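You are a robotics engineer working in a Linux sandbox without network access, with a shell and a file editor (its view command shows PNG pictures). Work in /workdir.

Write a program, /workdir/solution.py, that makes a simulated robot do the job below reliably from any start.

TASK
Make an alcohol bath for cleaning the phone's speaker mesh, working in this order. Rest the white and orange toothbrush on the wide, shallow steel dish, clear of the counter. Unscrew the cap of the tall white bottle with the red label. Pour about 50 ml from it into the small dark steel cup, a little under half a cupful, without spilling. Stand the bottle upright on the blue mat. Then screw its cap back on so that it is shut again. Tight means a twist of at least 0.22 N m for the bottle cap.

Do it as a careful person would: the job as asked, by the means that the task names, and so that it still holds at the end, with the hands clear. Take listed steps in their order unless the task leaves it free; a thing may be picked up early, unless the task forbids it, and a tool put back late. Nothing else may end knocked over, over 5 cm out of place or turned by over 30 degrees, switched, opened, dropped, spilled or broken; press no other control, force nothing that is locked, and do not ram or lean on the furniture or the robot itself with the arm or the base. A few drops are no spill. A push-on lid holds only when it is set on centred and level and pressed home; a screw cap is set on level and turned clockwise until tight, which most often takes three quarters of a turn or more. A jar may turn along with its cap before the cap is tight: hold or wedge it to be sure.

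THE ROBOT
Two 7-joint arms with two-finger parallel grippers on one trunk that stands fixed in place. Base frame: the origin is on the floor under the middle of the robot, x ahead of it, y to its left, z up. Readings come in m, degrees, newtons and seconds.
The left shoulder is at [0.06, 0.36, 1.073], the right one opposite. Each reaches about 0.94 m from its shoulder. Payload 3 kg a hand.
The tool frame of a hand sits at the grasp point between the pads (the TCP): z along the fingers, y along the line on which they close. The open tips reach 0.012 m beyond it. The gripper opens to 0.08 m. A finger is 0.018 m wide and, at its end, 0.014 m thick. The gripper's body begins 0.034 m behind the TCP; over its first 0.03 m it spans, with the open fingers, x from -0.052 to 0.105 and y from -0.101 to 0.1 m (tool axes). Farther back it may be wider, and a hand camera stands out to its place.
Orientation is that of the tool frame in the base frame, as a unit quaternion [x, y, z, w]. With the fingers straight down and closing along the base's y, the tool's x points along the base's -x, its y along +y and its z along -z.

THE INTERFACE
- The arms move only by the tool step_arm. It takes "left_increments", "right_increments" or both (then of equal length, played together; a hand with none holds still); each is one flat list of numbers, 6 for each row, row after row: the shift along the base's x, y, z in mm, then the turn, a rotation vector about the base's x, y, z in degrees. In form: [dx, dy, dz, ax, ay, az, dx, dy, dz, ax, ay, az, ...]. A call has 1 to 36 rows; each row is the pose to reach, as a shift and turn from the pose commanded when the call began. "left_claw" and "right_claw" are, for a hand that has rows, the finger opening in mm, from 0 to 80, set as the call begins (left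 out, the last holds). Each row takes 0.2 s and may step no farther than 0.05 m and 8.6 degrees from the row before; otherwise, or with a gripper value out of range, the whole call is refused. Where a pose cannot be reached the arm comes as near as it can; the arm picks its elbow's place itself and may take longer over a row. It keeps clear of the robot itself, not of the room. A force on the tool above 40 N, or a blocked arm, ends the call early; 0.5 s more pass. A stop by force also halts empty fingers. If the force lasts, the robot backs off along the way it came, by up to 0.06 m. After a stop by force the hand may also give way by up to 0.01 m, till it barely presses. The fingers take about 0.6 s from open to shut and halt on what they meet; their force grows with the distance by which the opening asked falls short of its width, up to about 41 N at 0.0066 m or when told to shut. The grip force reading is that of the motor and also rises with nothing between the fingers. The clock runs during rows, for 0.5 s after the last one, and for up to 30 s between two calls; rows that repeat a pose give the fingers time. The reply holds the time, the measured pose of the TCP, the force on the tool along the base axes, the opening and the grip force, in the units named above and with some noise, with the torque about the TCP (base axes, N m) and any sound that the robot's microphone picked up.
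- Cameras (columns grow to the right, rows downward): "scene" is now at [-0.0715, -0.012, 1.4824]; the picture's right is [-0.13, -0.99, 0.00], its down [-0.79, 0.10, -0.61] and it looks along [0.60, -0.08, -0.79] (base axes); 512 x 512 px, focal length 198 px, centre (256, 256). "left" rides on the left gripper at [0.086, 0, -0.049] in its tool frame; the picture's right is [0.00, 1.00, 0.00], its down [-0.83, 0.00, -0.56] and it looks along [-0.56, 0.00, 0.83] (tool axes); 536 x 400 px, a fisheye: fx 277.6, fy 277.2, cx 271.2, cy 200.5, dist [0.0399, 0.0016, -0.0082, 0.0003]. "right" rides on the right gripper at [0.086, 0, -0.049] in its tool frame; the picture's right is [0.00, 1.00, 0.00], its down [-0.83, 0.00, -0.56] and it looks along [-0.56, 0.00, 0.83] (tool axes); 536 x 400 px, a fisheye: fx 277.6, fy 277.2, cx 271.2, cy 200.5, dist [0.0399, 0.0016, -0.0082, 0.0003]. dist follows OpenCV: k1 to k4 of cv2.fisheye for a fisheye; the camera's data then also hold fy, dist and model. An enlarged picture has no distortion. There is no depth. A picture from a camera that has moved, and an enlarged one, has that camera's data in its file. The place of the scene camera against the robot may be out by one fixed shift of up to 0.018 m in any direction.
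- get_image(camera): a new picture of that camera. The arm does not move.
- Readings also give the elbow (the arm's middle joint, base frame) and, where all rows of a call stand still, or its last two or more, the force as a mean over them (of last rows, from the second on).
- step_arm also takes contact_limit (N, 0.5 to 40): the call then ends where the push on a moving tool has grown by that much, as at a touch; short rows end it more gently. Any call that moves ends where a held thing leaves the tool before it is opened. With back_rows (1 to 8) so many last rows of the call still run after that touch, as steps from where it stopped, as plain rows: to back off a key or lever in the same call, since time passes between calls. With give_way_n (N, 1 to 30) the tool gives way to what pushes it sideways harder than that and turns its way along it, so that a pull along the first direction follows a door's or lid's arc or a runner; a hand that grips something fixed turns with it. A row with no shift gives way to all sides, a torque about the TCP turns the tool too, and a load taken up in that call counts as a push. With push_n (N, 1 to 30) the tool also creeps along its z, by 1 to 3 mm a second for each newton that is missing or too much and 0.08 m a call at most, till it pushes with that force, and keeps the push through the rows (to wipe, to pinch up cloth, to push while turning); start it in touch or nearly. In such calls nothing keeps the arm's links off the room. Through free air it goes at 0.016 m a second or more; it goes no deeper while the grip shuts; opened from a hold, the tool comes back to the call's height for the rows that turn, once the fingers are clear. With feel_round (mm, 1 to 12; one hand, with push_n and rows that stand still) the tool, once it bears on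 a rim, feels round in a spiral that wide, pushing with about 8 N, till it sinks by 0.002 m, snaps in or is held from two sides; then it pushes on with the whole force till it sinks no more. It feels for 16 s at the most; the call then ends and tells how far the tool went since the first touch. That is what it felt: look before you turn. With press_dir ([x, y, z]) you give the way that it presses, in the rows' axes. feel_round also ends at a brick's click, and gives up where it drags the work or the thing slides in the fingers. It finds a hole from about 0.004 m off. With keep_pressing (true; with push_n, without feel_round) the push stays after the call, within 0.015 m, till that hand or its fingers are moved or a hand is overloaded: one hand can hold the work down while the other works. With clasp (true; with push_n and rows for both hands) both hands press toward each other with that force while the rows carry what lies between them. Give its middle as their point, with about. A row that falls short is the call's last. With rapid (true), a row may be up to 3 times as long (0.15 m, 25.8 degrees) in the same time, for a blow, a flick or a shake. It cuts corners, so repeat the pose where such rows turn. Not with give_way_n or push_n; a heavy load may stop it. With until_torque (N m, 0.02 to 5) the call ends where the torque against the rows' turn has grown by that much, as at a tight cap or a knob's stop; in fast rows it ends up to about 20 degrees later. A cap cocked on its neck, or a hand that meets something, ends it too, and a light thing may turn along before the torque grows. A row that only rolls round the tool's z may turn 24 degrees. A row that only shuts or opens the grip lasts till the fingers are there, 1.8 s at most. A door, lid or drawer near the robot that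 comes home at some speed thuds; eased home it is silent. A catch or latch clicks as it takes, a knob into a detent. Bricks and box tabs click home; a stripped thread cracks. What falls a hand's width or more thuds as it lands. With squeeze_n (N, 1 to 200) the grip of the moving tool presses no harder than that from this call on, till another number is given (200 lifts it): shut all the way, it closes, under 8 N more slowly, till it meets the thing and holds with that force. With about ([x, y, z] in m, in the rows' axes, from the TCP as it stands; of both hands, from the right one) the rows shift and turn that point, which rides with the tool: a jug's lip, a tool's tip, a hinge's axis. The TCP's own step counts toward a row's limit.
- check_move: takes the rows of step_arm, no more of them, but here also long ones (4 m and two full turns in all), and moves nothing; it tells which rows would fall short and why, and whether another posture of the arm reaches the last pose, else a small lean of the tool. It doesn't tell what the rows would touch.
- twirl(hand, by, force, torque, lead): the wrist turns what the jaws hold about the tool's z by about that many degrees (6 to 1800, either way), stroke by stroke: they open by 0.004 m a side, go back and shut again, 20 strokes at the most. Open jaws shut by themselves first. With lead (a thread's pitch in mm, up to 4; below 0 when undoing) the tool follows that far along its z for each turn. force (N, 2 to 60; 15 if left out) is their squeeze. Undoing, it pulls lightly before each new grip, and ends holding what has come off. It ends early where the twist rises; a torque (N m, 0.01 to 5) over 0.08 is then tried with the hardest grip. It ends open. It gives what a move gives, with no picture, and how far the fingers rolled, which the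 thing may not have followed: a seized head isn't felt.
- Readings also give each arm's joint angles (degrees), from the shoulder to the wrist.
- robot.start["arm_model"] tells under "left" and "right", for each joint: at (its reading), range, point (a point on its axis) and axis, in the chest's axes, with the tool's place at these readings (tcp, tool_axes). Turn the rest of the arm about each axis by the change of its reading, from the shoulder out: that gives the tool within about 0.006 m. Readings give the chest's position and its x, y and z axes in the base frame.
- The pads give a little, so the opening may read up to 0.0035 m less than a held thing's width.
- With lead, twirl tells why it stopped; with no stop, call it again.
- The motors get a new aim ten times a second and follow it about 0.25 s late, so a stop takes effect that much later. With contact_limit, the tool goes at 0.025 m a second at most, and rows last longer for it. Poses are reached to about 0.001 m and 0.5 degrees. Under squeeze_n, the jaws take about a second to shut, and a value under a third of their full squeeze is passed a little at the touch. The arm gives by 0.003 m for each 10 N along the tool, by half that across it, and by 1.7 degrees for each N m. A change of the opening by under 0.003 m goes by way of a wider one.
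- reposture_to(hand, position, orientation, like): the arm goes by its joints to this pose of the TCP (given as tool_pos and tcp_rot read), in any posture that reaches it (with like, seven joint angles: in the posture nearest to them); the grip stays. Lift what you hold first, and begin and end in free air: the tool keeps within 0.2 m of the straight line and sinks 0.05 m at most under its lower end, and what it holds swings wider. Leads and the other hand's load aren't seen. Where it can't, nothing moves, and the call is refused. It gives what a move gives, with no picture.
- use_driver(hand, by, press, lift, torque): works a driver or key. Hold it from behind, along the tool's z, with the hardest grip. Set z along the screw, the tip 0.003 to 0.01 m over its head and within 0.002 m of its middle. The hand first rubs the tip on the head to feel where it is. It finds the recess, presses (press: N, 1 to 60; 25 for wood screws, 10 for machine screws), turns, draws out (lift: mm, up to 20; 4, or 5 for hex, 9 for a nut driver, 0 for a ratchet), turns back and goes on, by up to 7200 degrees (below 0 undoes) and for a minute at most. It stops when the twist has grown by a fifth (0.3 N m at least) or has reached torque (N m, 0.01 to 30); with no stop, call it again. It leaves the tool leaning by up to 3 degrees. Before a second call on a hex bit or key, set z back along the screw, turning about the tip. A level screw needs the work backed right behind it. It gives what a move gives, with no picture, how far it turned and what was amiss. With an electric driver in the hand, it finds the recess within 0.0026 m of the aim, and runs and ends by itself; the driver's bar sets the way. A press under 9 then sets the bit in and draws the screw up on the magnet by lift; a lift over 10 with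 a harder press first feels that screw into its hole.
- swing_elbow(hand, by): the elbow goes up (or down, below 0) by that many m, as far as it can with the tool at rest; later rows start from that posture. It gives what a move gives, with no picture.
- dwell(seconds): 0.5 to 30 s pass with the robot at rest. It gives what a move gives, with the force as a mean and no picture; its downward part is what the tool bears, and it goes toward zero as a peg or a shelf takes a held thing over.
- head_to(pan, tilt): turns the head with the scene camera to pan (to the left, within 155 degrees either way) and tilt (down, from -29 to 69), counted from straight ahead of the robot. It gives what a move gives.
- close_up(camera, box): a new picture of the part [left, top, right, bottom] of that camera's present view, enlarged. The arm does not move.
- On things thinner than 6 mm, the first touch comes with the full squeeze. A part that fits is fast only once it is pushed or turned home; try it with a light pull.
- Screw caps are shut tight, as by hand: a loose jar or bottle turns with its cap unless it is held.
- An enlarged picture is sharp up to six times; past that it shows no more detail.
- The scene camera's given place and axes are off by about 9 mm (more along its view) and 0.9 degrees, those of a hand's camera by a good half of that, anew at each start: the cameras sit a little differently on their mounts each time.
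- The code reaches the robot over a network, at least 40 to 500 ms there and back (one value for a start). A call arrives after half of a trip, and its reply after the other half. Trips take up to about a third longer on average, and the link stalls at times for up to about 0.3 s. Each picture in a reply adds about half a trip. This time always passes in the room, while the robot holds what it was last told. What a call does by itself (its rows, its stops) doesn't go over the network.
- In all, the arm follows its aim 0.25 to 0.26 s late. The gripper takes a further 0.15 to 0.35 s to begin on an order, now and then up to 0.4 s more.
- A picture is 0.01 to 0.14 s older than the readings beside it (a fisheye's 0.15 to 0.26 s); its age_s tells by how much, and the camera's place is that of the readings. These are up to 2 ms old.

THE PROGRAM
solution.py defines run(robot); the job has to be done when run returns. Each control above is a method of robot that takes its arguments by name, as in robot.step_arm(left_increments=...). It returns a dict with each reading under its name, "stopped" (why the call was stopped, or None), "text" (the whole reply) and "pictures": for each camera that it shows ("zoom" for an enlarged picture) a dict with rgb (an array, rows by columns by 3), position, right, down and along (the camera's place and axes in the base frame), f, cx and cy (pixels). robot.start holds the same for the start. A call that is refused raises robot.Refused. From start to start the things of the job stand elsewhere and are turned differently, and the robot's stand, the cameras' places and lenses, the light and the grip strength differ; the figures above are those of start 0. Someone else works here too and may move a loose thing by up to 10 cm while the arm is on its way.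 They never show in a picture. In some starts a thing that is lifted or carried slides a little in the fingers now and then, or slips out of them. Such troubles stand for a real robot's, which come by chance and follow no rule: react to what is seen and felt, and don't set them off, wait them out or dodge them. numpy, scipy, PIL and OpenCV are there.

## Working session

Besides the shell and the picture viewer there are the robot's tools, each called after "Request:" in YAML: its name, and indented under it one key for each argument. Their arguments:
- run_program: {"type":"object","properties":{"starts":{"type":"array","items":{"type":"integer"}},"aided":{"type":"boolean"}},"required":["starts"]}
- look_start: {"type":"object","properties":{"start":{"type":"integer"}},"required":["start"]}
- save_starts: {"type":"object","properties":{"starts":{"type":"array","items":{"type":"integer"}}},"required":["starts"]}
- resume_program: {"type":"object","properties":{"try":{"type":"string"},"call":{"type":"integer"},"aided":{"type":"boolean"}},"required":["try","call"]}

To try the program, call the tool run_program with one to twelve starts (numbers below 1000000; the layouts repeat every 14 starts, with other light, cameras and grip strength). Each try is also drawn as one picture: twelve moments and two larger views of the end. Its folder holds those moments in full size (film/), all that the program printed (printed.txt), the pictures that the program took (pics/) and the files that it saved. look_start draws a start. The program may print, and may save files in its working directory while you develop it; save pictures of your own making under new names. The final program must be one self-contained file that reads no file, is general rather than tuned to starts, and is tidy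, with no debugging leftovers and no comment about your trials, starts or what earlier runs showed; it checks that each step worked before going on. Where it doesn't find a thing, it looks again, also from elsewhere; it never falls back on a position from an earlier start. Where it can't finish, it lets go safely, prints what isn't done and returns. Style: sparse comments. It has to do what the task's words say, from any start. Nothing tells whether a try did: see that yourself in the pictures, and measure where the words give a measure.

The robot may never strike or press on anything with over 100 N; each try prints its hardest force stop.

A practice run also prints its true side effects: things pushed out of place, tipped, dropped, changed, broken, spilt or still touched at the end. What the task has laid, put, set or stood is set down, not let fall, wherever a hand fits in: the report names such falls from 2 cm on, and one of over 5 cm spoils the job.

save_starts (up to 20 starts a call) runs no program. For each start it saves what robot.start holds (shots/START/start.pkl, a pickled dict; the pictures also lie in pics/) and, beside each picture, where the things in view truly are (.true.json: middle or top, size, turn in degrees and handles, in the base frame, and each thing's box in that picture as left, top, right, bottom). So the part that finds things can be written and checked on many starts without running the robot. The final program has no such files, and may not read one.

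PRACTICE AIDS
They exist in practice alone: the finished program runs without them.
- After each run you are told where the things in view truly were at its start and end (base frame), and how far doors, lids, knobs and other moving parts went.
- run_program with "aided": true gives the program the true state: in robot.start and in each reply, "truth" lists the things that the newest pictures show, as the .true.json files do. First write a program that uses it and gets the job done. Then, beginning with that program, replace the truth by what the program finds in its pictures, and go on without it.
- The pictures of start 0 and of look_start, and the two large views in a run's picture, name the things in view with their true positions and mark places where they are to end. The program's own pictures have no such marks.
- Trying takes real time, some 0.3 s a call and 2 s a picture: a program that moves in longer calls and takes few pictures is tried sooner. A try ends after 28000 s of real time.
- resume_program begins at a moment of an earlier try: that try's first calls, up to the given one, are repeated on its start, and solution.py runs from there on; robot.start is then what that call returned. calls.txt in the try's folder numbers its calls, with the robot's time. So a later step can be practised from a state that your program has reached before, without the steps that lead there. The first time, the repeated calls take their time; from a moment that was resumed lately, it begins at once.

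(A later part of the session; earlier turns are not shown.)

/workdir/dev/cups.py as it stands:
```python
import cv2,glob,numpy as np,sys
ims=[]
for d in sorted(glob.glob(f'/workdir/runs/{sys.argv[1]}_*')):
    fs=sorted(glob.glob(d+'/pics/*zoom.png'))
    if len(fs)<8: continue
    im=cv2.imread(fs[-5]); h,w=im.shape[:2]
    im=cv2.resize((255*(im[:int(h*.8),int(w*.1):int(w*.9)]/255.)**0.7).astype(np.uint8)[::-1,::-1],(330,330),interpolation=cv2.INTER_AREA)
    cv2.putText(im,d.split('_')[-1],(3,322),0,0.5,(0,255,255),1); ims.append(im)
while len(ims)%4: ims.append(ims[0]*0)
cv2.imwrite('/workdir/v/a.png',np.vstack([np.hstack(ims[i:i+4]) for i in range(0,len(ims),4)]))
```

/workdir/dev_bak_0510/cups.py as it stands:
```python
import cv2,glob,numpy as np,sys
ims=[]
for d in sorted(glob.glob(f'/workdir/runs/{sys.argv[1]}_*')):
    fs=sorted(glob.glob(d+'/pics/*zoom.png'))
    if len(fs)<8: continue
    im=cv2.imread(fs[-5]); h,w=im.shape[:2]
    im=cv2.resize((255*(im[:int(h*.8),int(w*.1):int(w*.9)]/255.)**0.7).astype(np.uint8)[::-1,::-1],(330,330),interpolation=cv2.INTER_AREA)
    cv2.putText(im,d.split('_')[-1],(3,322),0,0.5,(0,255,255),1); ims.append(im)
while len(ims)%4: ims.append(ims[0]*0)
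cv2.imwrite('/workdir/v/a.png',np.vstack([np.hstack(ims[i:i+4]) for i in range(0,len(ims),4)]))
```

Request:
run_program:
  starts: [212,213,214,215,216,217,218,219,220,221,222,223]
  aided: false

```text
start 212: the program ran to its end; ended at 724 s after 280 calls; force stops 0; side effects: none; picture: runs/029_start212/film.png
truly, at the start (base frame, m): toothbrush middle [0.506, 0.033, 0.809], turned -113.0 degrees; steel parts dish middle [0.8, 0.11, 0.821], turned -90.0 degrees; alcohol bottle middle [0.519, -0.372, 0.893], turned 136.0 degrees; steel rinse cup middle [0.679, -0.454, 0.826], turned -33.0 degrees; silicone repair mat middle [0.578, 0.137, 0.802], turned -90.0 degrees; bottle cap middle [0.519, -0.372, 0.98], turned 136.0 degrees; main board middle [0.55, -0.53, 0.801], turned -78.0 degrees; pink screwdriver middle [0.698, 0.068, 0.806], turned 83.0 degrees; sim tray middle [0.671, 0.136, 0.803], turned -100.0 degrees; red lead middle [0.676, -0.298, 0.805]; glue tube middle [0.708, -0.049, 0.809], turned -165.0 degrees; microfibre cloth middle [0.638, -0.124, 0.805]; pink swivel cap middle [0.705, 0.123, 0.808], turned to -0.0 degrees (shut 0.0, open 360.0); tape roll middle [0.758, 0.004, 0.816], turned -31.0 degrees; battery pack middle [0.726, -0.326, 0.815], turned -37.0 degrees; camera module middle [0.675, -0.149, 0.806], turned -115.0 degrees
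truly, at the end (base frame, m): toothbrush middle [0.837, 0.093, 0.838], turned 164.0 degrees; steel parts dish middle [0.8, 0.11, 0.821], turned -90.0 degrees; alcohol bottle middle [0.576, 0.137, 0.895], turned 166.0 degrees; steel rinse cup middle [0.679, -0.454, 0.826], turned -32.0 degrees; silicone repair mat middle [0.578, 0.137, 0.802], turned -90.0 degrees; bottle cap middle [0.576, 0.137, 0.982], turned 150.0 degrees; sim tray middle [0.671, 0.136, 0.803], turned -100.0 degrees; sim card middle [0.671, 0.137, 0.803], turned -101.0 degrees; pink screwdriver middle [0.698, 0.068, 0.806], turned 83.0 degrees; pink swivel cap middle [0.705, 0.123, 0.808], turned to 0.0 degrees (shut 0.0, open 360.0); glue tube middle [0.708, -0.049, 0.809], turned -165.0 degrees; pry pick middle [0.571, 0.243, 0.802], turned -80.0 degrees; tape roll middle [0.758, 0.004, 0.816], turned -31.0 degrees; phone back cover middle [0.68, 0.223, 0.808], turned 94.0 degrees; microfibre cloth middle [0.638, -0.124, 0.805]; opened phone middle [0.519, 0.39, 0.81], turned -80.0 degrees
truly, parts that move: pink swivel cap turns from 0 (shut) to 360 (open) degrees: -0 at the start, -0 to -0 on the way, 0 at the end; third left small parts cabinet drawer slides from 0 (shut) to 125 (open) mm: 0 at the start, 0 to 0 on the way, 0 at the end; second left small parts cabinet drawer slides from 0 (shut) to 125 (open) mm: 0 at the start, 0 to 0 on the way, 0 at the end; bottom left small parts cabinet drawer slides from 0 (shut) to 125 (open) mm: 0 at the start, 0 to 0 on the way, 0 at the end
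Done: the cup holds about 51 ml.

start 213: the program ran to its end; ended at 686 s after 281 calls; force stops 0; side effects: none; picture: runs/029_start213/film.png
truly, at the start (base frame, m): toothbrush middle [0.556, -0.017, 0.809], turned -113.0 degrees; steel parts dish middle [0.85, 0.06, 0.821], turned -90.0 degrees; alcohol bottle middle [0.621, -0.279, 0.893], turned 34.0 degrees; steel rinse cup middle [0.684, -0.479, 0.826], turned 179.0 degrees; silicone repair mat middle [0.628, 0.087, 0.802], turned -90.0 degrees; bottle cap middle [0.621, -0.279, 0.98], turned 34.0 degrees; pry pick middle [0.621, 0.193, 0.802], turned -80.0 degrees; sim tray middle [0.721, 0.086, 0.803], turned -100.0 degrees; phone back cover middle [0.73, 0.173, 0.808], turned 94.0 degrees; pink screwdriver middle [0.748, 0.018, 0.806], turned 83.0 degrees
truly, at the end (base frame, m): toothbrush middle [0.887, 0.045, 0.839], turned 162.0 degrees; steel parts dish middle [0.85, 0.06, 0.821], turned -90.0 degrees; alcohol bottle middle [0.615, 0.091, 0.895], turned 64.0 degrees; steel rinse cup middle [0.684, -0.479, 0.826], turned 179.0 degrees; silicone repair mat middle [0.628, 0.087, 0.802], turned -90.0 degrees; bottle cap middle [0.615, 0.091, 0.982], turned -135.0 degrees; sim tray middle [0.721, 0.086, 0.803], turned -100.0 degrees; sim card middle [0.721, 0.087, 0.803], turned -101.0 degrees; pink screwdriver middle [0.748, 0.018, 0.806], turned 83.0 degrees; pink swivel cap middle [0.755, 0.073, 0.808], turned to -0.0 degrees (shut 0.0, open 360.0); pry pick middle [0.621, 0.193, 0.802], turned -80.0 degrees; glue tube middle [0.758, -0.099, 0.809], turned -165.0 degrees; phone back cover middle [0.73, 0.174, 0.808], turned 94.0 degrees; tape roll middle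 [0.808, -0.046, 0.816], turned -31.0 degrees; opened phone middle [0.569, 0.34, 0.809], turned -80.0 degrees; microfibre cloth middle [0.688, -0.174, 0.805]
truly, parts that move: pink swivel cap turns from 0 (shut) to 360 (open) degrees: -0 at the start, -0 to -0 on the way, -0 at the end; green swivel cap turns from 0 (shut) to 360 (open) degrees: 0 at the start, 0 to 0 on the way, 0 at the end
Done: the cup holds about 51 ml.

start 214: the program ran to its end; ended at 639 s after 267 calls; force stops 0; side effects: none; picture: runs/029_start214/film.png
truly, at the start (base frame, m): toothbrush middle [0.506, 0.033, 0.809], turned -113.0 degrees; steel parts dish middle [0.8, 0.11, 0.821], turned -90.0 degrees; alcohol bottle middle [0.535, -0.125, 0.893], turned 84.0 degrees; steel rinse cup middle [0.517, -0.384, 0.826], turned -152.0 degrees; silicone repair mat middle [0.578, 0.137, 0.802], turned -90.0 degrees; bottle cap middle [0.535, -0.125, 0.98], turned 84.0 degrees; red lead middle [0.676, -0.298, 0.805]; black wrapper middle [0.637, -0.199, 0.8]; main board middle [0.55, -0.53, 0.801], turned -78.0 degrees; battery pack middle [0.726, -0.326, 0.815], turned -37.0 degrees; microfibre cloth middle [0.637, -0.124, 0.805]; camera module middle [0.675, -0.149, 0.806], turned -115.0 degrees; pry pick middle [0.571, 0.243, 0.802], turned -80.0 degrees; short lead middle [0.732, -0.283, 0.803]; sim tray middle [0.671, 0.136, 0.803], turned -100.0 degrees; old battery middle [0.69, -0.132, 0.802], turned -124.0 degrees
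truly, at the end (base frame, m): toothbrush middle [0.836, 0.097, 0.837], turned 164.0 degrees; steel parts dish middle [0.8, 0.11, 0.821], turned -90.0 degrees; alcohol bottle middle [0.577, 0.136, 0.895], turned 102.0 degrees; steel rinse cup middle [0.517, -0.384, 0.826], turned -152.0 degrees; silicone repair mat middle [0.578, 0.137, 0.802], turned -90.0 degrees; bottle cap middle [0.577, 0.136, 0.982], turned 75.0 degrees; sim tray middle [0.671, 0.136, 0.803], turned -99.0 degrees; sim card middle [0.671, 0.137, 0.803], turned -101.0 degrees; pink screwdriver middle [0.698, 0.068, 0.806], turned 83.0 degrees; pink swivel cap middle [0.705, 0.123, 0.808], turned to 0.0 degrees (shut 0.0, open 360.0); glue tube middle [0.708, -0.049, 0.809], turned -165.0 degrees; pry pick middle [0.571, 0.243, 0.802], turned -80.0 degrees; tape roll middle [0.758, 0.004, 0.816], turned -31.0 degrees; phone back cover middle [0.68, 0.223, 0.808], turned 94.0 degrees; microfibre cloth middle [0.637, -0.124, 0.805]; opened phone middle [0.519, 0.39, 0.81], turned -80.0 degrees
truly, parts that move: pink swivel cap turns from 0 (shut) to 360 (open) degrees: -0 at the start, -0 to -0 on the way, 0 at the end
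Done: the cup holds about 47 ml.

start 215: the program ran to its end; ended at 659 s after 289 calls; force stops 0; side effects: none; picture: runs/029_start215/film.png
truly, at the start (base frame, m): toothbrush middle [0.456, 0.033, 0.809], turned -113.0 degrees; steel parts dish middle [0.75, 0.11, 0.821], turned -90.0 degrees; alcohol bottle middle [0.467, -0.353, 0.893], turned -1.0 degrees; steel rinse cup middle [0.57, -0.446, 0.826], turned 126.0 degrees; silicone repair mat middle [0.528, 0.137, 0.802], turned -90.0 degrees; bottle cap middle [0.467, -0.353, 0.98], turned -1.0 degrees; main board middle [0.5, -0.53, 0.801], turned -78.0 degrees; red lead middle [0.626, -0.298, 0.805]; battery pack middle [0.676, -0.326, 0.815], turned -37.0 degrees; pliers middle [0.5, -0.658, 0.808], turned -10.0 degrees; black wrapper middle [0.587, -0.199, 0.8]
truly, at the end (base frame, m): toothbrush middle [0.775, 0.097, 0.835], turned 164.0 degrees; steel parts dish middle [0.75, 0.11, 0.821], turned -90.0 degrees; alcohol bottle middle [0.525, 0.134, 0.895], turned 25.0 degrees; steel rinse cup middle [0.57, -0.446, 0.826], turned 126.0 degrees; silicone repair mat middle [0.528, 0.137, 0.802], turned -90.0 degrees; bottle cap middle [0.525, 0.134, 0.982], turned 176.0 degrees; sim tray middle [0.621, 0.136, 0.803], turned -100.0 degrees; sim card middle [0.621, 0.137, 0.803], turned -101.0 degrees; pink screwdriver middle [0.648, 0.068, 0.806], turned 83.0 degrees; pink swivel cap middle [0.655, 0.123, 0.808], turned to -0.0 degrees (shut 0.0, open 360.0); pry pick middle [0.521, 0.243, 0.802], turned -80.0 degrees; glue tube middle [0.658, -0.049, 0.809], turned -165.0 degrees; phone back cover middle [0.63, 0.224, 0.808], turned 94.0 degrees; tape roll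 middle [0.708, 0.004, 0.816], turned -31.0 degrees; microfibre cloth middle [0.588, -0.124, 0.805]; old battery middle [0.64, -0.132, 0.802], turned -124.0 degrees
truly, parts that move: pink swivel cap turns from 0 (shut) to 360 (open) degrees: -0 at the start, -0 to -0 on the way, -0 at the end
Done: the cup holds about 51 ml.

start 216: the program ran to its end; ended at 638 s after 250 calls; force stops 0; side effects: none; picture: runs/029_start216/film.png
truly, at the start (base frame, m): toothbrush middle [0.506, -0.017, 0.809], turned -113.0 degrees; steel parts dish middle [0.8, 0.06, 0.821], turned -90.0 degrees; alcohol bottle middle [0.553, -0.226, 0.893], turned 9.0 degrees; steel rinse cup middle [0.56, -0.355, 0.826], turned -60.0 degrees; silicone repair mat middle [0.578, 0.087, 0.802], turned -90.0 degrees; bottle cap middle [0.553, -0.226, 0.98], turned 9.0 degrees; phone back cover middle [0.68, 0.173, 0.808], turned 94.0 degrees; pry pick middle [0.571, 0.193, 0.802], turned -80.0 degrees; sim tray middle [0.671, 0.086, 0.803], turned -100.0 degrees; pink swivel cap middle [0.705, 0.073, 0.808], turned to -0.0 degrees (shut 0.0, open 360.0); pink screwdriver middle [0.698, 0.018, 0.806], turned 83.0 degrees; used display pouch middle [0.618, 0.337, 0.806], turned 169.0 degrees; opened phone middle [0.519, 0.34, 0.811], turned -80.0 degrees; lens blister middle [0.762, 0.293, 0.802], turned -93.0 degrees; main board middle [0.55, -0.58, 0.801], turned -78.0 degrees; red lead middle [0.676, -0.348, 0.805]
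truly, at the end (base frame, m): toothbrush middle [0.826, 0.048, 0.836], turned 161.0 degrees; steel parts dish middle [0.8, 0.06, 0.821], turned -90.0 degrees; alcohol bottle middle [0.578, 0.085, 0.895], turned 40.0 degrees; steel rinse cup middle [0.56, -0.355, 0.826], turned -60.0 degrees; silicone repair mat middle [0.578, 0.087, 0.802], turned -90.0 degrees; bottle cap middle [0.578, 0.085, 0.982], turned -1.0 degrees; sim tray middle [0.671, 0.086, 0.803], turned -100.0 degrees; pink screwdriver middle [0.698, 0.018, 0.806], turned 83.0 degrees; sim card middle [0.671, 0.087, 0.803], turned -101.0 degrees; pink swivel cap middle [0.705, 0.073, 0.808], turned to -0.0 degrees (shut 0.0, open 360.0); glue tube middle [0.708, -0.099, 0.809], turned -165.0 degrees; pry pick middle [0.571, 0.193, 0.802], turned -80.0 degrees; tape roll middle [0.758, -0.046, 0.816], turned -31.0 degrees; phone back cover middle [0.68, 0.173, 0.808], turned 94.0 degrees; microfibre cloth middle [0.638, -0.174, 0.805]; opened phone middle [0.519, 0.34, 0.81], turned -80.0 degrees
truly, parts that move: pink swivel cap turns from 0 (shut) to 360 (open) degrees: -0 at the start, -0 to -0 on the way, -0 at the end
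Done: the cup holds about 48 ml.

start 217: the program ran to its end; ended at 683 s after 258 calls; force stops 0; side effects: none; picture: runs/029_start217/film.png
truly, at the start (base frame, m): toothbrush middle [0.506, -0.017, 0.809], turned -113.0 degrees; steel parts dish middle [0.8, 0.06, 0.821], turned -90.0 degrees; alcohol bottle middle [0.501, -0.328, 0.893], turned 71.0 degrees; steel rinse cup middle [0.594, -0.492, 0.826], turned -153.0 degrees; silicone repair mat middle [0.578, 0.087, 0.802], turned -90.0 degrees; bottle cap middle [0.501, -0.328, 0.98], turned 71.0 degrees; main board middle [0.55, -0.58, 0.801], turned -78.0 degrees; black wrapper middle [0.637, -0.249, 0.8]; red lead middle [0.676, -0.348, 0.805]; pry pick middle [0.571, 0.193, 0.802], turned -80.0 degrees
truly, at the end (base frame, m): toothbrush middle [0.828, 0.041, 0.836], turned 161.0 degrees; steel parts dish middle [0.8, 0.06, 0.821], turned -90.0 degrees; alcohol bottle middle [0.575, 0.081, 0.895], turned 100.0 degrees; steel rinse cup middle [0.594, -0.492, 0.826], turned -153.0 degrees; silicone repair mat middle [0.578, 0.087, 0.802], turned -90.0 degrees; bottle cap middle [0.575, 0.081, 0.982], turned 79.0 degrees; sim tray middle [0.671, 0.086, 0.803], turned -100.0 degrees; sim card middle [0.671, 0.087, 0.803], turned -101.0 degrees; pink screwdriver middle [0.698, 0.018, 0.806], turned 83.0 degrees; pink swivel cap middle [0.705, 0.073, 0.808], turned to 0.0 degrees (shut 0.0, open 360.0); glue tube middle [0.708, -0.099, 0.809], turned -165.0 degrees; pry pick middle [0.572, 0.193, 0.802], turned -80.0 degrees; tape roll middle [0.758, -0.046, 0.816], turned -31.0 degrees; phone back cover middle [0.68, 0.173, 0.808], turned 94.0 degrees; microfibre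 cloth middle [0.637, -0.175, 0.805]; opened phone middle [0.519, 0.34, 0.81], turned -80.0 degrees
truly, parts that move: pink swivel cap turns from 0 (shut) to 360 (open) degrees: -0 at the start, -0 to -0 on the way, 0 at the end; green swivel cap turns from 0 (shut) to 360 (open) degrees: 0 at the start, 0 to 0 on the way, 0 at the end; red swivel cap turns from 0 (shut) to 360 (open) degrees: 0.1 at the start, 0.1 to 0.1 on the way, 0.1 at the end
Done: the cup holds about 50 ml.

start 218: the program ran to its end; ended at 692 s after 256 calls; force stops 0; side effects: none; picture: runs/029_start218/film.png
truly, at the start (base frame, m): toothbrush middle [0.506, 0.033, 0.809], turned -113.0 degrees; steel parts dish middle [0.8, 0.11, 0.821], turned -90.0 degrees; alcohol bottle middle [0.516, -0.173, 0.893], turned -114.0 degrees; steel rinse cup middle [0.494, -0.304, 0.826], turned 15.0 degrees; silicone repair mat middle [0.578, 0.137, 0.802], turned -90.0 degrees; bottle cap middle [0.516, -0.173, 0.98], turned -114.0 degrees; speaker mesh middle [0.494, -0.304, 0.805], turned 15.0 degrees; red lead middle [0.676, -0.298, 0.805]; pry pick middle [0.571, 0.243, 0.802], turned -80.0 degrees; black wrapper middle [0.637, -0.199, 0.8]; sim tray middle [0.671, 0.136, 0.803], turned -100.0 degrees; battery pack middle [0.726, -0.326, 0.815], turned -37.0 degrees; pink swivel cap middle [0.705, 0.123, 0.808], turned to -0.0 degrees (shut 0.0, open 360.0); phone back cover middle [0.68, 0.223, 0.808], turned 94.0 degrees; pink screwdriver middle [0.698, 0.068, 0.806], turned 83.0 degrees; short lead middle [0.732, -0.283, 0.803]
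truly, at the end (base frame, m): toothbrush middle [0.84, 0.097, 0.839], turned 164.0 degrees; steel parts dish middle [0.8, 0.11, 0.821], turned -90.0 degrees; alcohol bottle middle [0.577, 0.137, 0.895], turned -100.0 degrees; steel rinse cup middle [0.494, -0.304, 0.826], turned 15.0 degrees; silicone repair mat middle [0.578, 0.137, 0.802], turned -90.0 degrees; bottle cap middle [0.577, 0.137, 0.982], turned -135.0 degrees; sim tray middle [0.671, 0.136, 0.803], turned -100.0 degrees; pink screwdriver middle [0.698, 0.068, 0.806], turned 83.0 degrees; sim card middle [0.671, 0.137, 0.803], turned -101.0 degrees; pink swivel cap middle [0.705, 0.123, 0.808], turned to -0.0 degrees (shut 0.0, open 360.0); glue tube middle [0.708, -0.049, 0.809], turned -165.0 degrees; pry pick middle [0.571, 0.243, 0.802], turned -80.0 degrees; tape roll middle [0.758, 0.004, 0.816], turned -31.0 degrees; phone back cover middle [0.68, 0.223, 0.808], turned 94.0 degrees; microfibre cloth middle [0.638, -0.124, 0.805]; old battery middle [0.69, -0.132, 0.802], turned -124.0 degrees
truly, parts that move: pink swivel cap turns from 0 (shut) to 360 (open) degrees: -0 at the start, -0 to -0 on the way, -0 at the end
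Done: the cup holds about 52 ml.

start 219: the program ran to its end; ended at 670 s after 272 calls; force stops 0; side effects: none; picture: runs/029_start219/film.png
truly, at the start (base frame, m): toothbrush middle [0.556, 0.033, 0.809], turned -113.0 degrees; steel parts dish middle [0.85, 0.11, 0.821], turned -90.0 degrees; alcohol bottle middle [0.571, -0.182, 0.893], turned 39.0 degrees; steel rinse cup middle [0.588, -0.412, 0.826], turned -75.0 degrees; silicone repair mat middle [0.628, 0.137, 0.802], turned -90.0 degrees; bottle cap middle [0.571, -0.182, 0.98], turned 39.0 degrees; black wrapper middle [0.687, -0.199, 0.8]; red lead middle [0.726, -0.298, 0.805]; microfibre cloth middle [0.688, -0.124, 0.805]; camera module middle [0.725, -0.149, 0.806], turned -115.0 degrees; battery pack middle [0.776, -0.326, 0.815], turned -37.0 degrees; old battery middle [0.74, -0.132, 0.802], turned -124.0 degrees; teal phone middle [0.806, -0.214, 0.806], turned -89.0 degrees; main board middle [0.6, -0.53, 0.801], turned -78.0 degrees
truly, at the end (base frame, m): toothbrush middle [0.881, 0.1, 0.837], turned 166.0 degrees; steel parts dish middle [0.85, 0.11, 0.821], turned -90.0 degrees; alcohol bottle middle [0.624, 0.135, 0.895], turned 67.0 degrees; steel rinse cup middle [0.588, -0.412, 0.826], turned -75.0 degrees; silicone repair mat middle [0.628, 0.137, 0.802], turned -90.0 degrees; bottle cap middle [0.624, 0.135, 0.982], turned -133.0 degrees; sim tray middle [0.721, 0.136, 0.803], turned -100.0 degrees; sim card middle [0.721, 0.137, 0.803], turned -101.0 degrees; pink screwdriver middle [0.748, 0.068, 0.806], turned 83.0 degrees; pink swivel cap middle [0.755, 0.123, 0.808], turned to 0.0 degrees (shut 0.0, open 360.0); glue tube middle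 [0.758, -0.049, 0.809], turned -165.0 degrees; pry pick middle [0.621, 0.243, 0.802], turned -80.0 degrees; tape roll middle [0.808, 0.004, 0.816], turned -31.0 degrees; phone back cover middle [0.73, 0.223, 0.808], turned 94.0 degrees; microfibre cloth middle [0.688, -0.124, 0.805]; old battery middle [0.74, -0.132, 0.802], turned -124.0 degrees
truly, parts that move: pink swivel cap turns from 0 (shut) to 360 (open) degrees: -0 at the start, -0 to -0 on the way, 0 at the end
Done: the cup holds about 51 ml.

start 220: the program ran to its end; ended at 645 s after 270 calls; force stops 0; side effects: none; picture: runs/029_start220/film.png
truly, at the start (base frame, m): toothbrush middle [0.556, 0.033, 0.809], turned -113.0 degrees; steel parts dish middle [0.85, 0.11, 0.821], turned -90.0 degrees; alcohol bottle middle [0.597, -0.227, 0.893], turned 112.0 degrees; steel rinse cup middle [0.538, -0.451, 0.826], turned 113.0 degrees; silicone repair mat middle [0.628, 0.137, 0.802], turned -90.0 degrees; bottle cap middle [0.597, -0.227, 0.98], turned 112.0 degrees; sim tray middle [0.721, 0.136, 0.803], turned -100.0 degrees; pry pick middle [0.621, 0.243, 0.802], turned -80.0 degrees; pink screwdriver middle [0.748, 0.068, 0.806], turned 83.0 degrees; pink swivel cap middle [0.755, 0.123, 0.808], turned to -0.0 degrees (shut 0.0, open 360.0); phone back cover middle [0.73, 0.223, 0.808], turned 94.0 degrees; red lead middle [0.726, -0.298, 0.805]; glue tube middle [0.758, -0.049, 0.809], turned -165.0 degrees; black wrapper middle [0.687, -0.199, 0.8]; tape roll middle [0.808, 0.004, 0.816], turned -31.0 degrees; main board middle [0.6, -0.53, 0.801], turned -78.0 degrees
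truly, at the end (base frame, m): toothbrush middle [0.882, 0.096, 0.837], turned 166.0 degrees; steel parts dish middle [0.85, 0.11, 0.821], turned -90.0 degrees; alcohol bottle middle [0.628, 0.136, 0.895], turned 152.0 degrees; steel rinse cup middle [0.538, -0.451, 0.826], turned 113.0 degrees; silicone repair mat middle [0.628, 0.137, 0.802], turned -90.0 degrees; bottle cap middle [0.628, 0.136, 0.982], turned -54.0 degrees; sim tray middle [0.721, 0.136, 0.803], turned -100.0 degrees; sim card middle [0.721, 0.137, 0.803], turned -101.0 degrees; pink screwdriver middle [0.748, 0.068, 0.806], turned 83.0 degrees; pink swivel cap middle [0.755, 0.123, 0.808], turned to -0.0 degrees (shut 0.0, open 360.0); glue tube middle [0.758, -0.049, 0.809], turned -165.0 degrees; pry pick middle [0.621, 0.243, 0.802], turned -80.0 degrees; tape roll middle [0.808, 0.004, 0.816], turned -31.0 degrees; phone back cover middle [0.73, 0.223, 0.808], turned 94.0 degrees; microfibre cloth middle [0.687, -0.125, 0.805]; opened phone middle [0.569, 0.39, 0.81], turned -80.0 degrees
truly, parts that move: pink swivel cap turns from 0 (shut) to 360 (open) degrees: -0 at the start, -0 to -0 on the way, -0 at the end
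Done: the cup holds about 49 ml.

start 221: the program ran to its end; ended at 658 s after 265 calls; force stops 0; side effects: none; picture: runs/029_start221/film.png
truly, at the start (base frame, m): toothbrush middle [0.506, -0.017, 0.809], turned -113.0 degrees; steel parts dish middle [0.8, 0.06, 0.821], turned -90.0 degrees; alcohol bottle middle [0.549, -0.292, 0.893], turned -131.0 degrees; steel rinse cup middle [0.655, -0.516, 0.826], turned 70.0 degrees; silicone repair mat middle [0.578, 0.087, 0.802], turned -90.0 degrees; bottle cap middle [0.549, -0.292, 0.98], turned -131.0 degrees; main board middle [0.55, -0.58, 0.801], turned -78.0 degrees; red lead middle [0.676, -0.348, 0.805]; black wrapper middle [0.637, -0.249, 0.8]; battery pack middle [0.726, -0.376, 0.815], turned -37.0 degrees; pry pick middle [0.571, 0.193, 0.802], turned -80.0 degrees; short lead middle [0.732, -0.333, 0.803]; sim tray middle [0.671, 0.086, 0.803], turned -100.0 degrees; phone back cover middle [0.68, 0.173, 0.808], turned 94.0 degrees; microfibre cloth middle [0.638, -0.174, 0.805]; pink swivel cap middle [0.705, 0.073, 0.808], turned to -0.0 degrees (shut 0.0, open 360.0)
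truly, at the end (base frame, m): toothbrush middle [0.831, 0.047, 0.836], turned 161.0 degrees; steel parts dish middle [0.8, 0.06, 0.821], turned -90.0 degrees; alcohol bottle middle [0.576, 0.086, 0.895], turned -105.0 degrees; steel rinse cup middle [0.655, -0.516, 0.826], turned 70.0 degrees; silicone repair mat middle [0.578, 0.087, 0.802], turned -90.0 degrees; bottle cap middle [0.576, 0.086, 0.982], turned 49.0 degrees; sim tray middle [0.671, 0.086, 0.803], turned -100.0 degrees; sim card middle [0.671, 0.087, 0.803], turned -101.0 degrees; pink screwdriver middle [0.698, 0.018, 0.806], turned 83.0 degrees; pink swivel cap middle [0.705, 0.073, 0.808], turned to 0.0 degrees (shut 0.0, open 360.0); pry pick middle [0.571, 0.193, 0.802], turned -80.0 degrees; glue tube middle [0.708, -0.099, 0.809], turned -165.0 degrees; tape roll middle [0.758, -0.046, 0.816], turned -31.0 degrees; phone back cover middle [0.68, 0.173, 0.808], turned 94.0 degrees; microfibre cloth middle [0.638, -0.174, 0.805]; opened phone middle [0.519, 0.34, 0.81], turned -80.0 degrees
truly, parts that move: pink swivel cap turns from 0 (shut) to 360 (open) degrees: -0 at the start, -0 to -0 on the way, 0 at the end; third left small parts cabinet drawer slides from 0 (shut) to 125 (open) mm: 0 at the start, 0 to 0 on the way, 0 at the end; second left small parts cabinet drawer slides from 0 (shut) to 125 (open) mm: 0 at the start, 0 to 0 on the way, 0 at the end
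Done: the cup holds about 51 ml.

start 222: the program ran to its end; ended at 662 s after 279 calls; force stops 0; side effects: none; picture: runs/029_start222/film.png
truly, at the start (base frame, m): toothbrush middle [0.506, 0.033, 0.809], turned -113.0 degrees; steel parts dish middle [0.8, 0.11, 0.821], turned -90.0 degrees; alcohol bottle middle [0.517, -0.193, 0.893], turned -111.0 degrees; steel rinse cup middle [0.59, -0.432, 0.826], turned 87.0 degrees; silicone repair mat middle [0.578, 0.137, 0.802], turned -90.0 degrees; bottle cap middle [0.517, -0.193, 0.98], turned -111.0 degrees; sim tray middle [0.671, 0.136, 0.803], turned -100.0 degrees; pink swivel cap middle [0.705, 0.123, 0.808], turned to -0.0 degrees (shut 0.0, open 360.0); pry pick middle [0.571, 0.243, 0.802], turned -80.0 degrees; pink screwdriver middle [0.698, 0.068, 0.806], turned 83.0 degrees; main board middle [0.55, -0.53, 0.801], turned -78.0 degrees; phone back cover middle [0.68, 0.223, 0.808], turned 94.0 degrees; red lead middle [0.676, -0.298, 0.805]
truly, at the end (base frame, m): toothbrush middle [0.834, 0.092, 0.837], turned 164.0 degrees; steel parts dish middle [0.8, 0.11, 0.821], turned -90.0 degrees; alcohol bottle middle [0.577, 0.137, 0.895], turned -91.0 degrees; steel rinse cup middle [0.59, -0.432, 0.826], turned 87.0 degrees; silicone repair mat middle [0.578, 0.137, 0.802], turned -90.0 degrees; bottle cap middle [0.577, 0.137, 0.982], turned -112.0 degrees; sim tray middle [0.672, 0.136, 0.803], turned -99.0 degrees; pink screwdriver middle [0.698, 0.068, 0.806], turned 83.0 degrees; sim card middle [0.671, 0.137, 0.803], turned -101.0 degrees; pink swivel cap middle [0.705, 0.123, 0.808], turned to 0.0 degrees (shut 0.0, open 360.0); glue tube middle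 [0.708, -0.049, 0.809], turned -165.0 degrees; pry pick middle [0.572, 0.243, 0.802], turned -80.0 degrees; tape roll middle [0.758, 0.004, 0.816], turned -31.0 degrees; phone back cover middle [0.68, 0.223, 0.808], turned 94.0 degrees; microfibre cloth middle [0.638, -0.124, 0.805]; old battery middle [0.69, -0.132, 0.802], turned -124.0 degrees
truly, parts that move: pink swivel cap turns from 0 (shut) to 360 (open) degrees: -0 at the start, -0 to -0 on the way, 0 at the end
Done: the cup holds about 50 ml.

start 223: the program ran to its end; ended at 691 s after 270 calls; force stops 0; side effects: none; picture: runs/029_start223/film.png
truly, at the start (base frame, m): toothbrush middle [0.456, 0.033, 0.809], turned -113.0 degrees; steel parts dish middle [0.75, 0.11, 0.821], turned -90.0 degrees; alcohol bottle middle [0.495, -0.188, 0.893], turned 132.0 degrees; steel rinse cup middle [0.521, -0.449, 0.826], turned 175.0 degrees; silicone repair mat middle [0.528, 0.137, 0.802], turned -90.0 degrees; bottle cap middle [0.495, -0.188, 0.98], turned 132.0 degrees; sim tray middle [0.621, 0.136, 0.803], turned -100.0 degrees; sim card middle [0.621, 0.137, 0.803], turned -101.0 degrees; pink screwdriver middle [0.648, 0.068, 0.806], turned 83.0 degrees; pink swivel cap middle [0.655, 0.123, 0.808], turned to -0.0 degrees (shut 0.0, open 360.0); phone back cover middle [0.63, 0.223, 0.808], turned 94.0 degrees; pry pick middle [0.521, 0.243, 0.802], turned -80.0 degrees; tape roll middle [0.708, 0.004, 0.816], turned -31.0 degrees; glue tube middle [0.658, -0.049, 0.809], turned -165.0 degrees; microfibre cloth middle [0.588, -0.124, 0.805]; old battery middle [0.64, -0.132, 0.802], turned -124.0 degrees
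truly, at the end (base frame, m): toothbrush middle [0.783, 0.095, 0.837], turned 163.0 degrees; steel parts dish middle [0.75, 0.11, 0.821], turned -90.0 degrees; alcohol bottle middle [0.527, 0.139, 0.895], turned 149.0 degrees; steel rinse cup middle [0.521, -0.449, 0.826], turned 175.0 degrees; silicone repair mat middle [0.528, 0.137, 0.802], turned -90.0 degrees; bottle cap middle [0.527, 0.139, 0.982], turned 124.0 degrees; sim tray middle [0.621, 0.136, 0.803], turned -100.0 degrees; sim card middle [0.621, 0.137, 0.803], turned -101.0 degrees; pink screwdriver middle [0.648, 0.068, 0.806], turned 83.0 degrees; pink swivel cap middle [0.655, 0.123, 0.808], turned to 0.0 degrees (shut 0.0, open 360.0); pry pick middle [0.521, 0.243, 0.802], turned -80.0 degrees; glue tube middle [0.658, -0.049, 0.809], turned -165.0 degrees; tape roll middle [0.708, 0.004, 0.816], turned -31.0 degrees; phone back cover middle [0.63, 0.223, 0.808], turned 94.0 degrees; microfibre cloth middle [0.588, -0.124, 0.805]; old battery middle [0.64, -0.132, 0.802], turned -124.0 degrees
truly, parts that move: pink swivel cap turns from 0 (shut) to 360 (open) degrees: -0 at the start, -0 to -0 on the way, 0 at the end
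Done: the cup holds about 51 ml.
```

```bash
cd /workdir && cmp solution.py runs/029_start212/solution.py && echo same && python3 dev/cups.py 029 && head -c 1500 runs/029_start213/calls.txt && echo && for r in runs/029_*; do echo $r $(grep -c twirl $r/calls.txt) $(cat $r/printed.txt); done
```

```text
same
1 3.0 s step_arm
2 3.1 s get_image
3 3.4 s get_image
4 6.6 s step_arm
5 6.7 s get_image
6 7.0 s get_image
7 10.3 s step_arm
8 10.5 s get_image
9 10.7 s get_image
10 12.5 s dwell
11 12.6 s get_image
12 15.8 s step_arm
13 16.0 s get_image
14 16.2 s get_image
15 18.6 s step_arm
16 18.7 s get_image
17 19.0 s get_image
18 28.8 s close_up
19 33.6 s step_arm
20 33.8 s get_image
21 36.6 s step_arm
22 36.8 s get_image
23 39.5 s step_arm
24 42.4 s step_arm
25 43.7 s step_arm
26 45.4 s step_arm
27 47.6 s step_arm
28 52.7 s step_arm
29 52.9 s get_image
30 54.8 s step_arm
31 58.3 s step_arm
32 59.9 s step_arm
33 62.2 s step_arm
34 63.9 s step_arm
35 66.1 s step_arm
36 66.3 s get_image
37 68.6 s step_arm
38 68.8 s get_image
39 75.4 s step_arm
40 75.6 s get_image
41 75.8 s close_up
42 76.1 s get_image
43 79.3 s reposture_to
44 79.4 s get_image
45 81.2 s dwell
46 81.3 s get_image
47 84.5 s step_arm
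48 84.7 s get_image
49 86.4 s dwell
50 86.6 s get_image
51 88.8 s step_arm
52 89.0 s get_image
53 90.7 s dwell
54 91.0 s get_image
55 92.8 s step_arm
56 96.4 s step_arm
57 98.1 s step_arm
58 100.5 s step_arm
59 100.7 s get_image
60 102.4 s dwell
61 102.6 s get_image
62 110.5 s step_arm
63 110.6 s get_image
64 112.4 s dwell
65 112.6 s get_image
66 118.0 s step_arm
67 119.6 s dwell
68 121.1 s step_arm
69 122.4 s step_arm
70 124.5 s step_arm
71 129.4 s step_arm
72 132.2 s step_arm
73 132.3 s close_up
74 137.9 s step_arm
75 139.8 s step_arm
76 140.0 s close_up
77 141.6 s step_arm
78 144.8 s step_arm
7
runs/029_start212 2 Done: the cup holds about 51 ml.
runs/029_start213 2 Done: the cup holds about 51 ml.
runs/029_start214 2 Done: the cup holds about 47 ml.
runs/029_start215 2 Done: the cup holds about 51 ml.
runs/029_start216 2 Done: the cup holds about 48 ml.
runs/029_start217 2 Done: the cup holds about 50 ml.
runs/029_start218 2 Done: the cup holds about 52 ml.
runs/029_start219 2 Done: the cup holds about 51 ml.
runs/029_start220 2 Done: the cup holds about 49 ml.
runs/029_start221 2 Done: the cup holds about 51 ml.
runs/029_start222 2 Done: the cup holds about 50 ml.
runs/029_start223 2 Done: the cup holds about 51 ml.
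```

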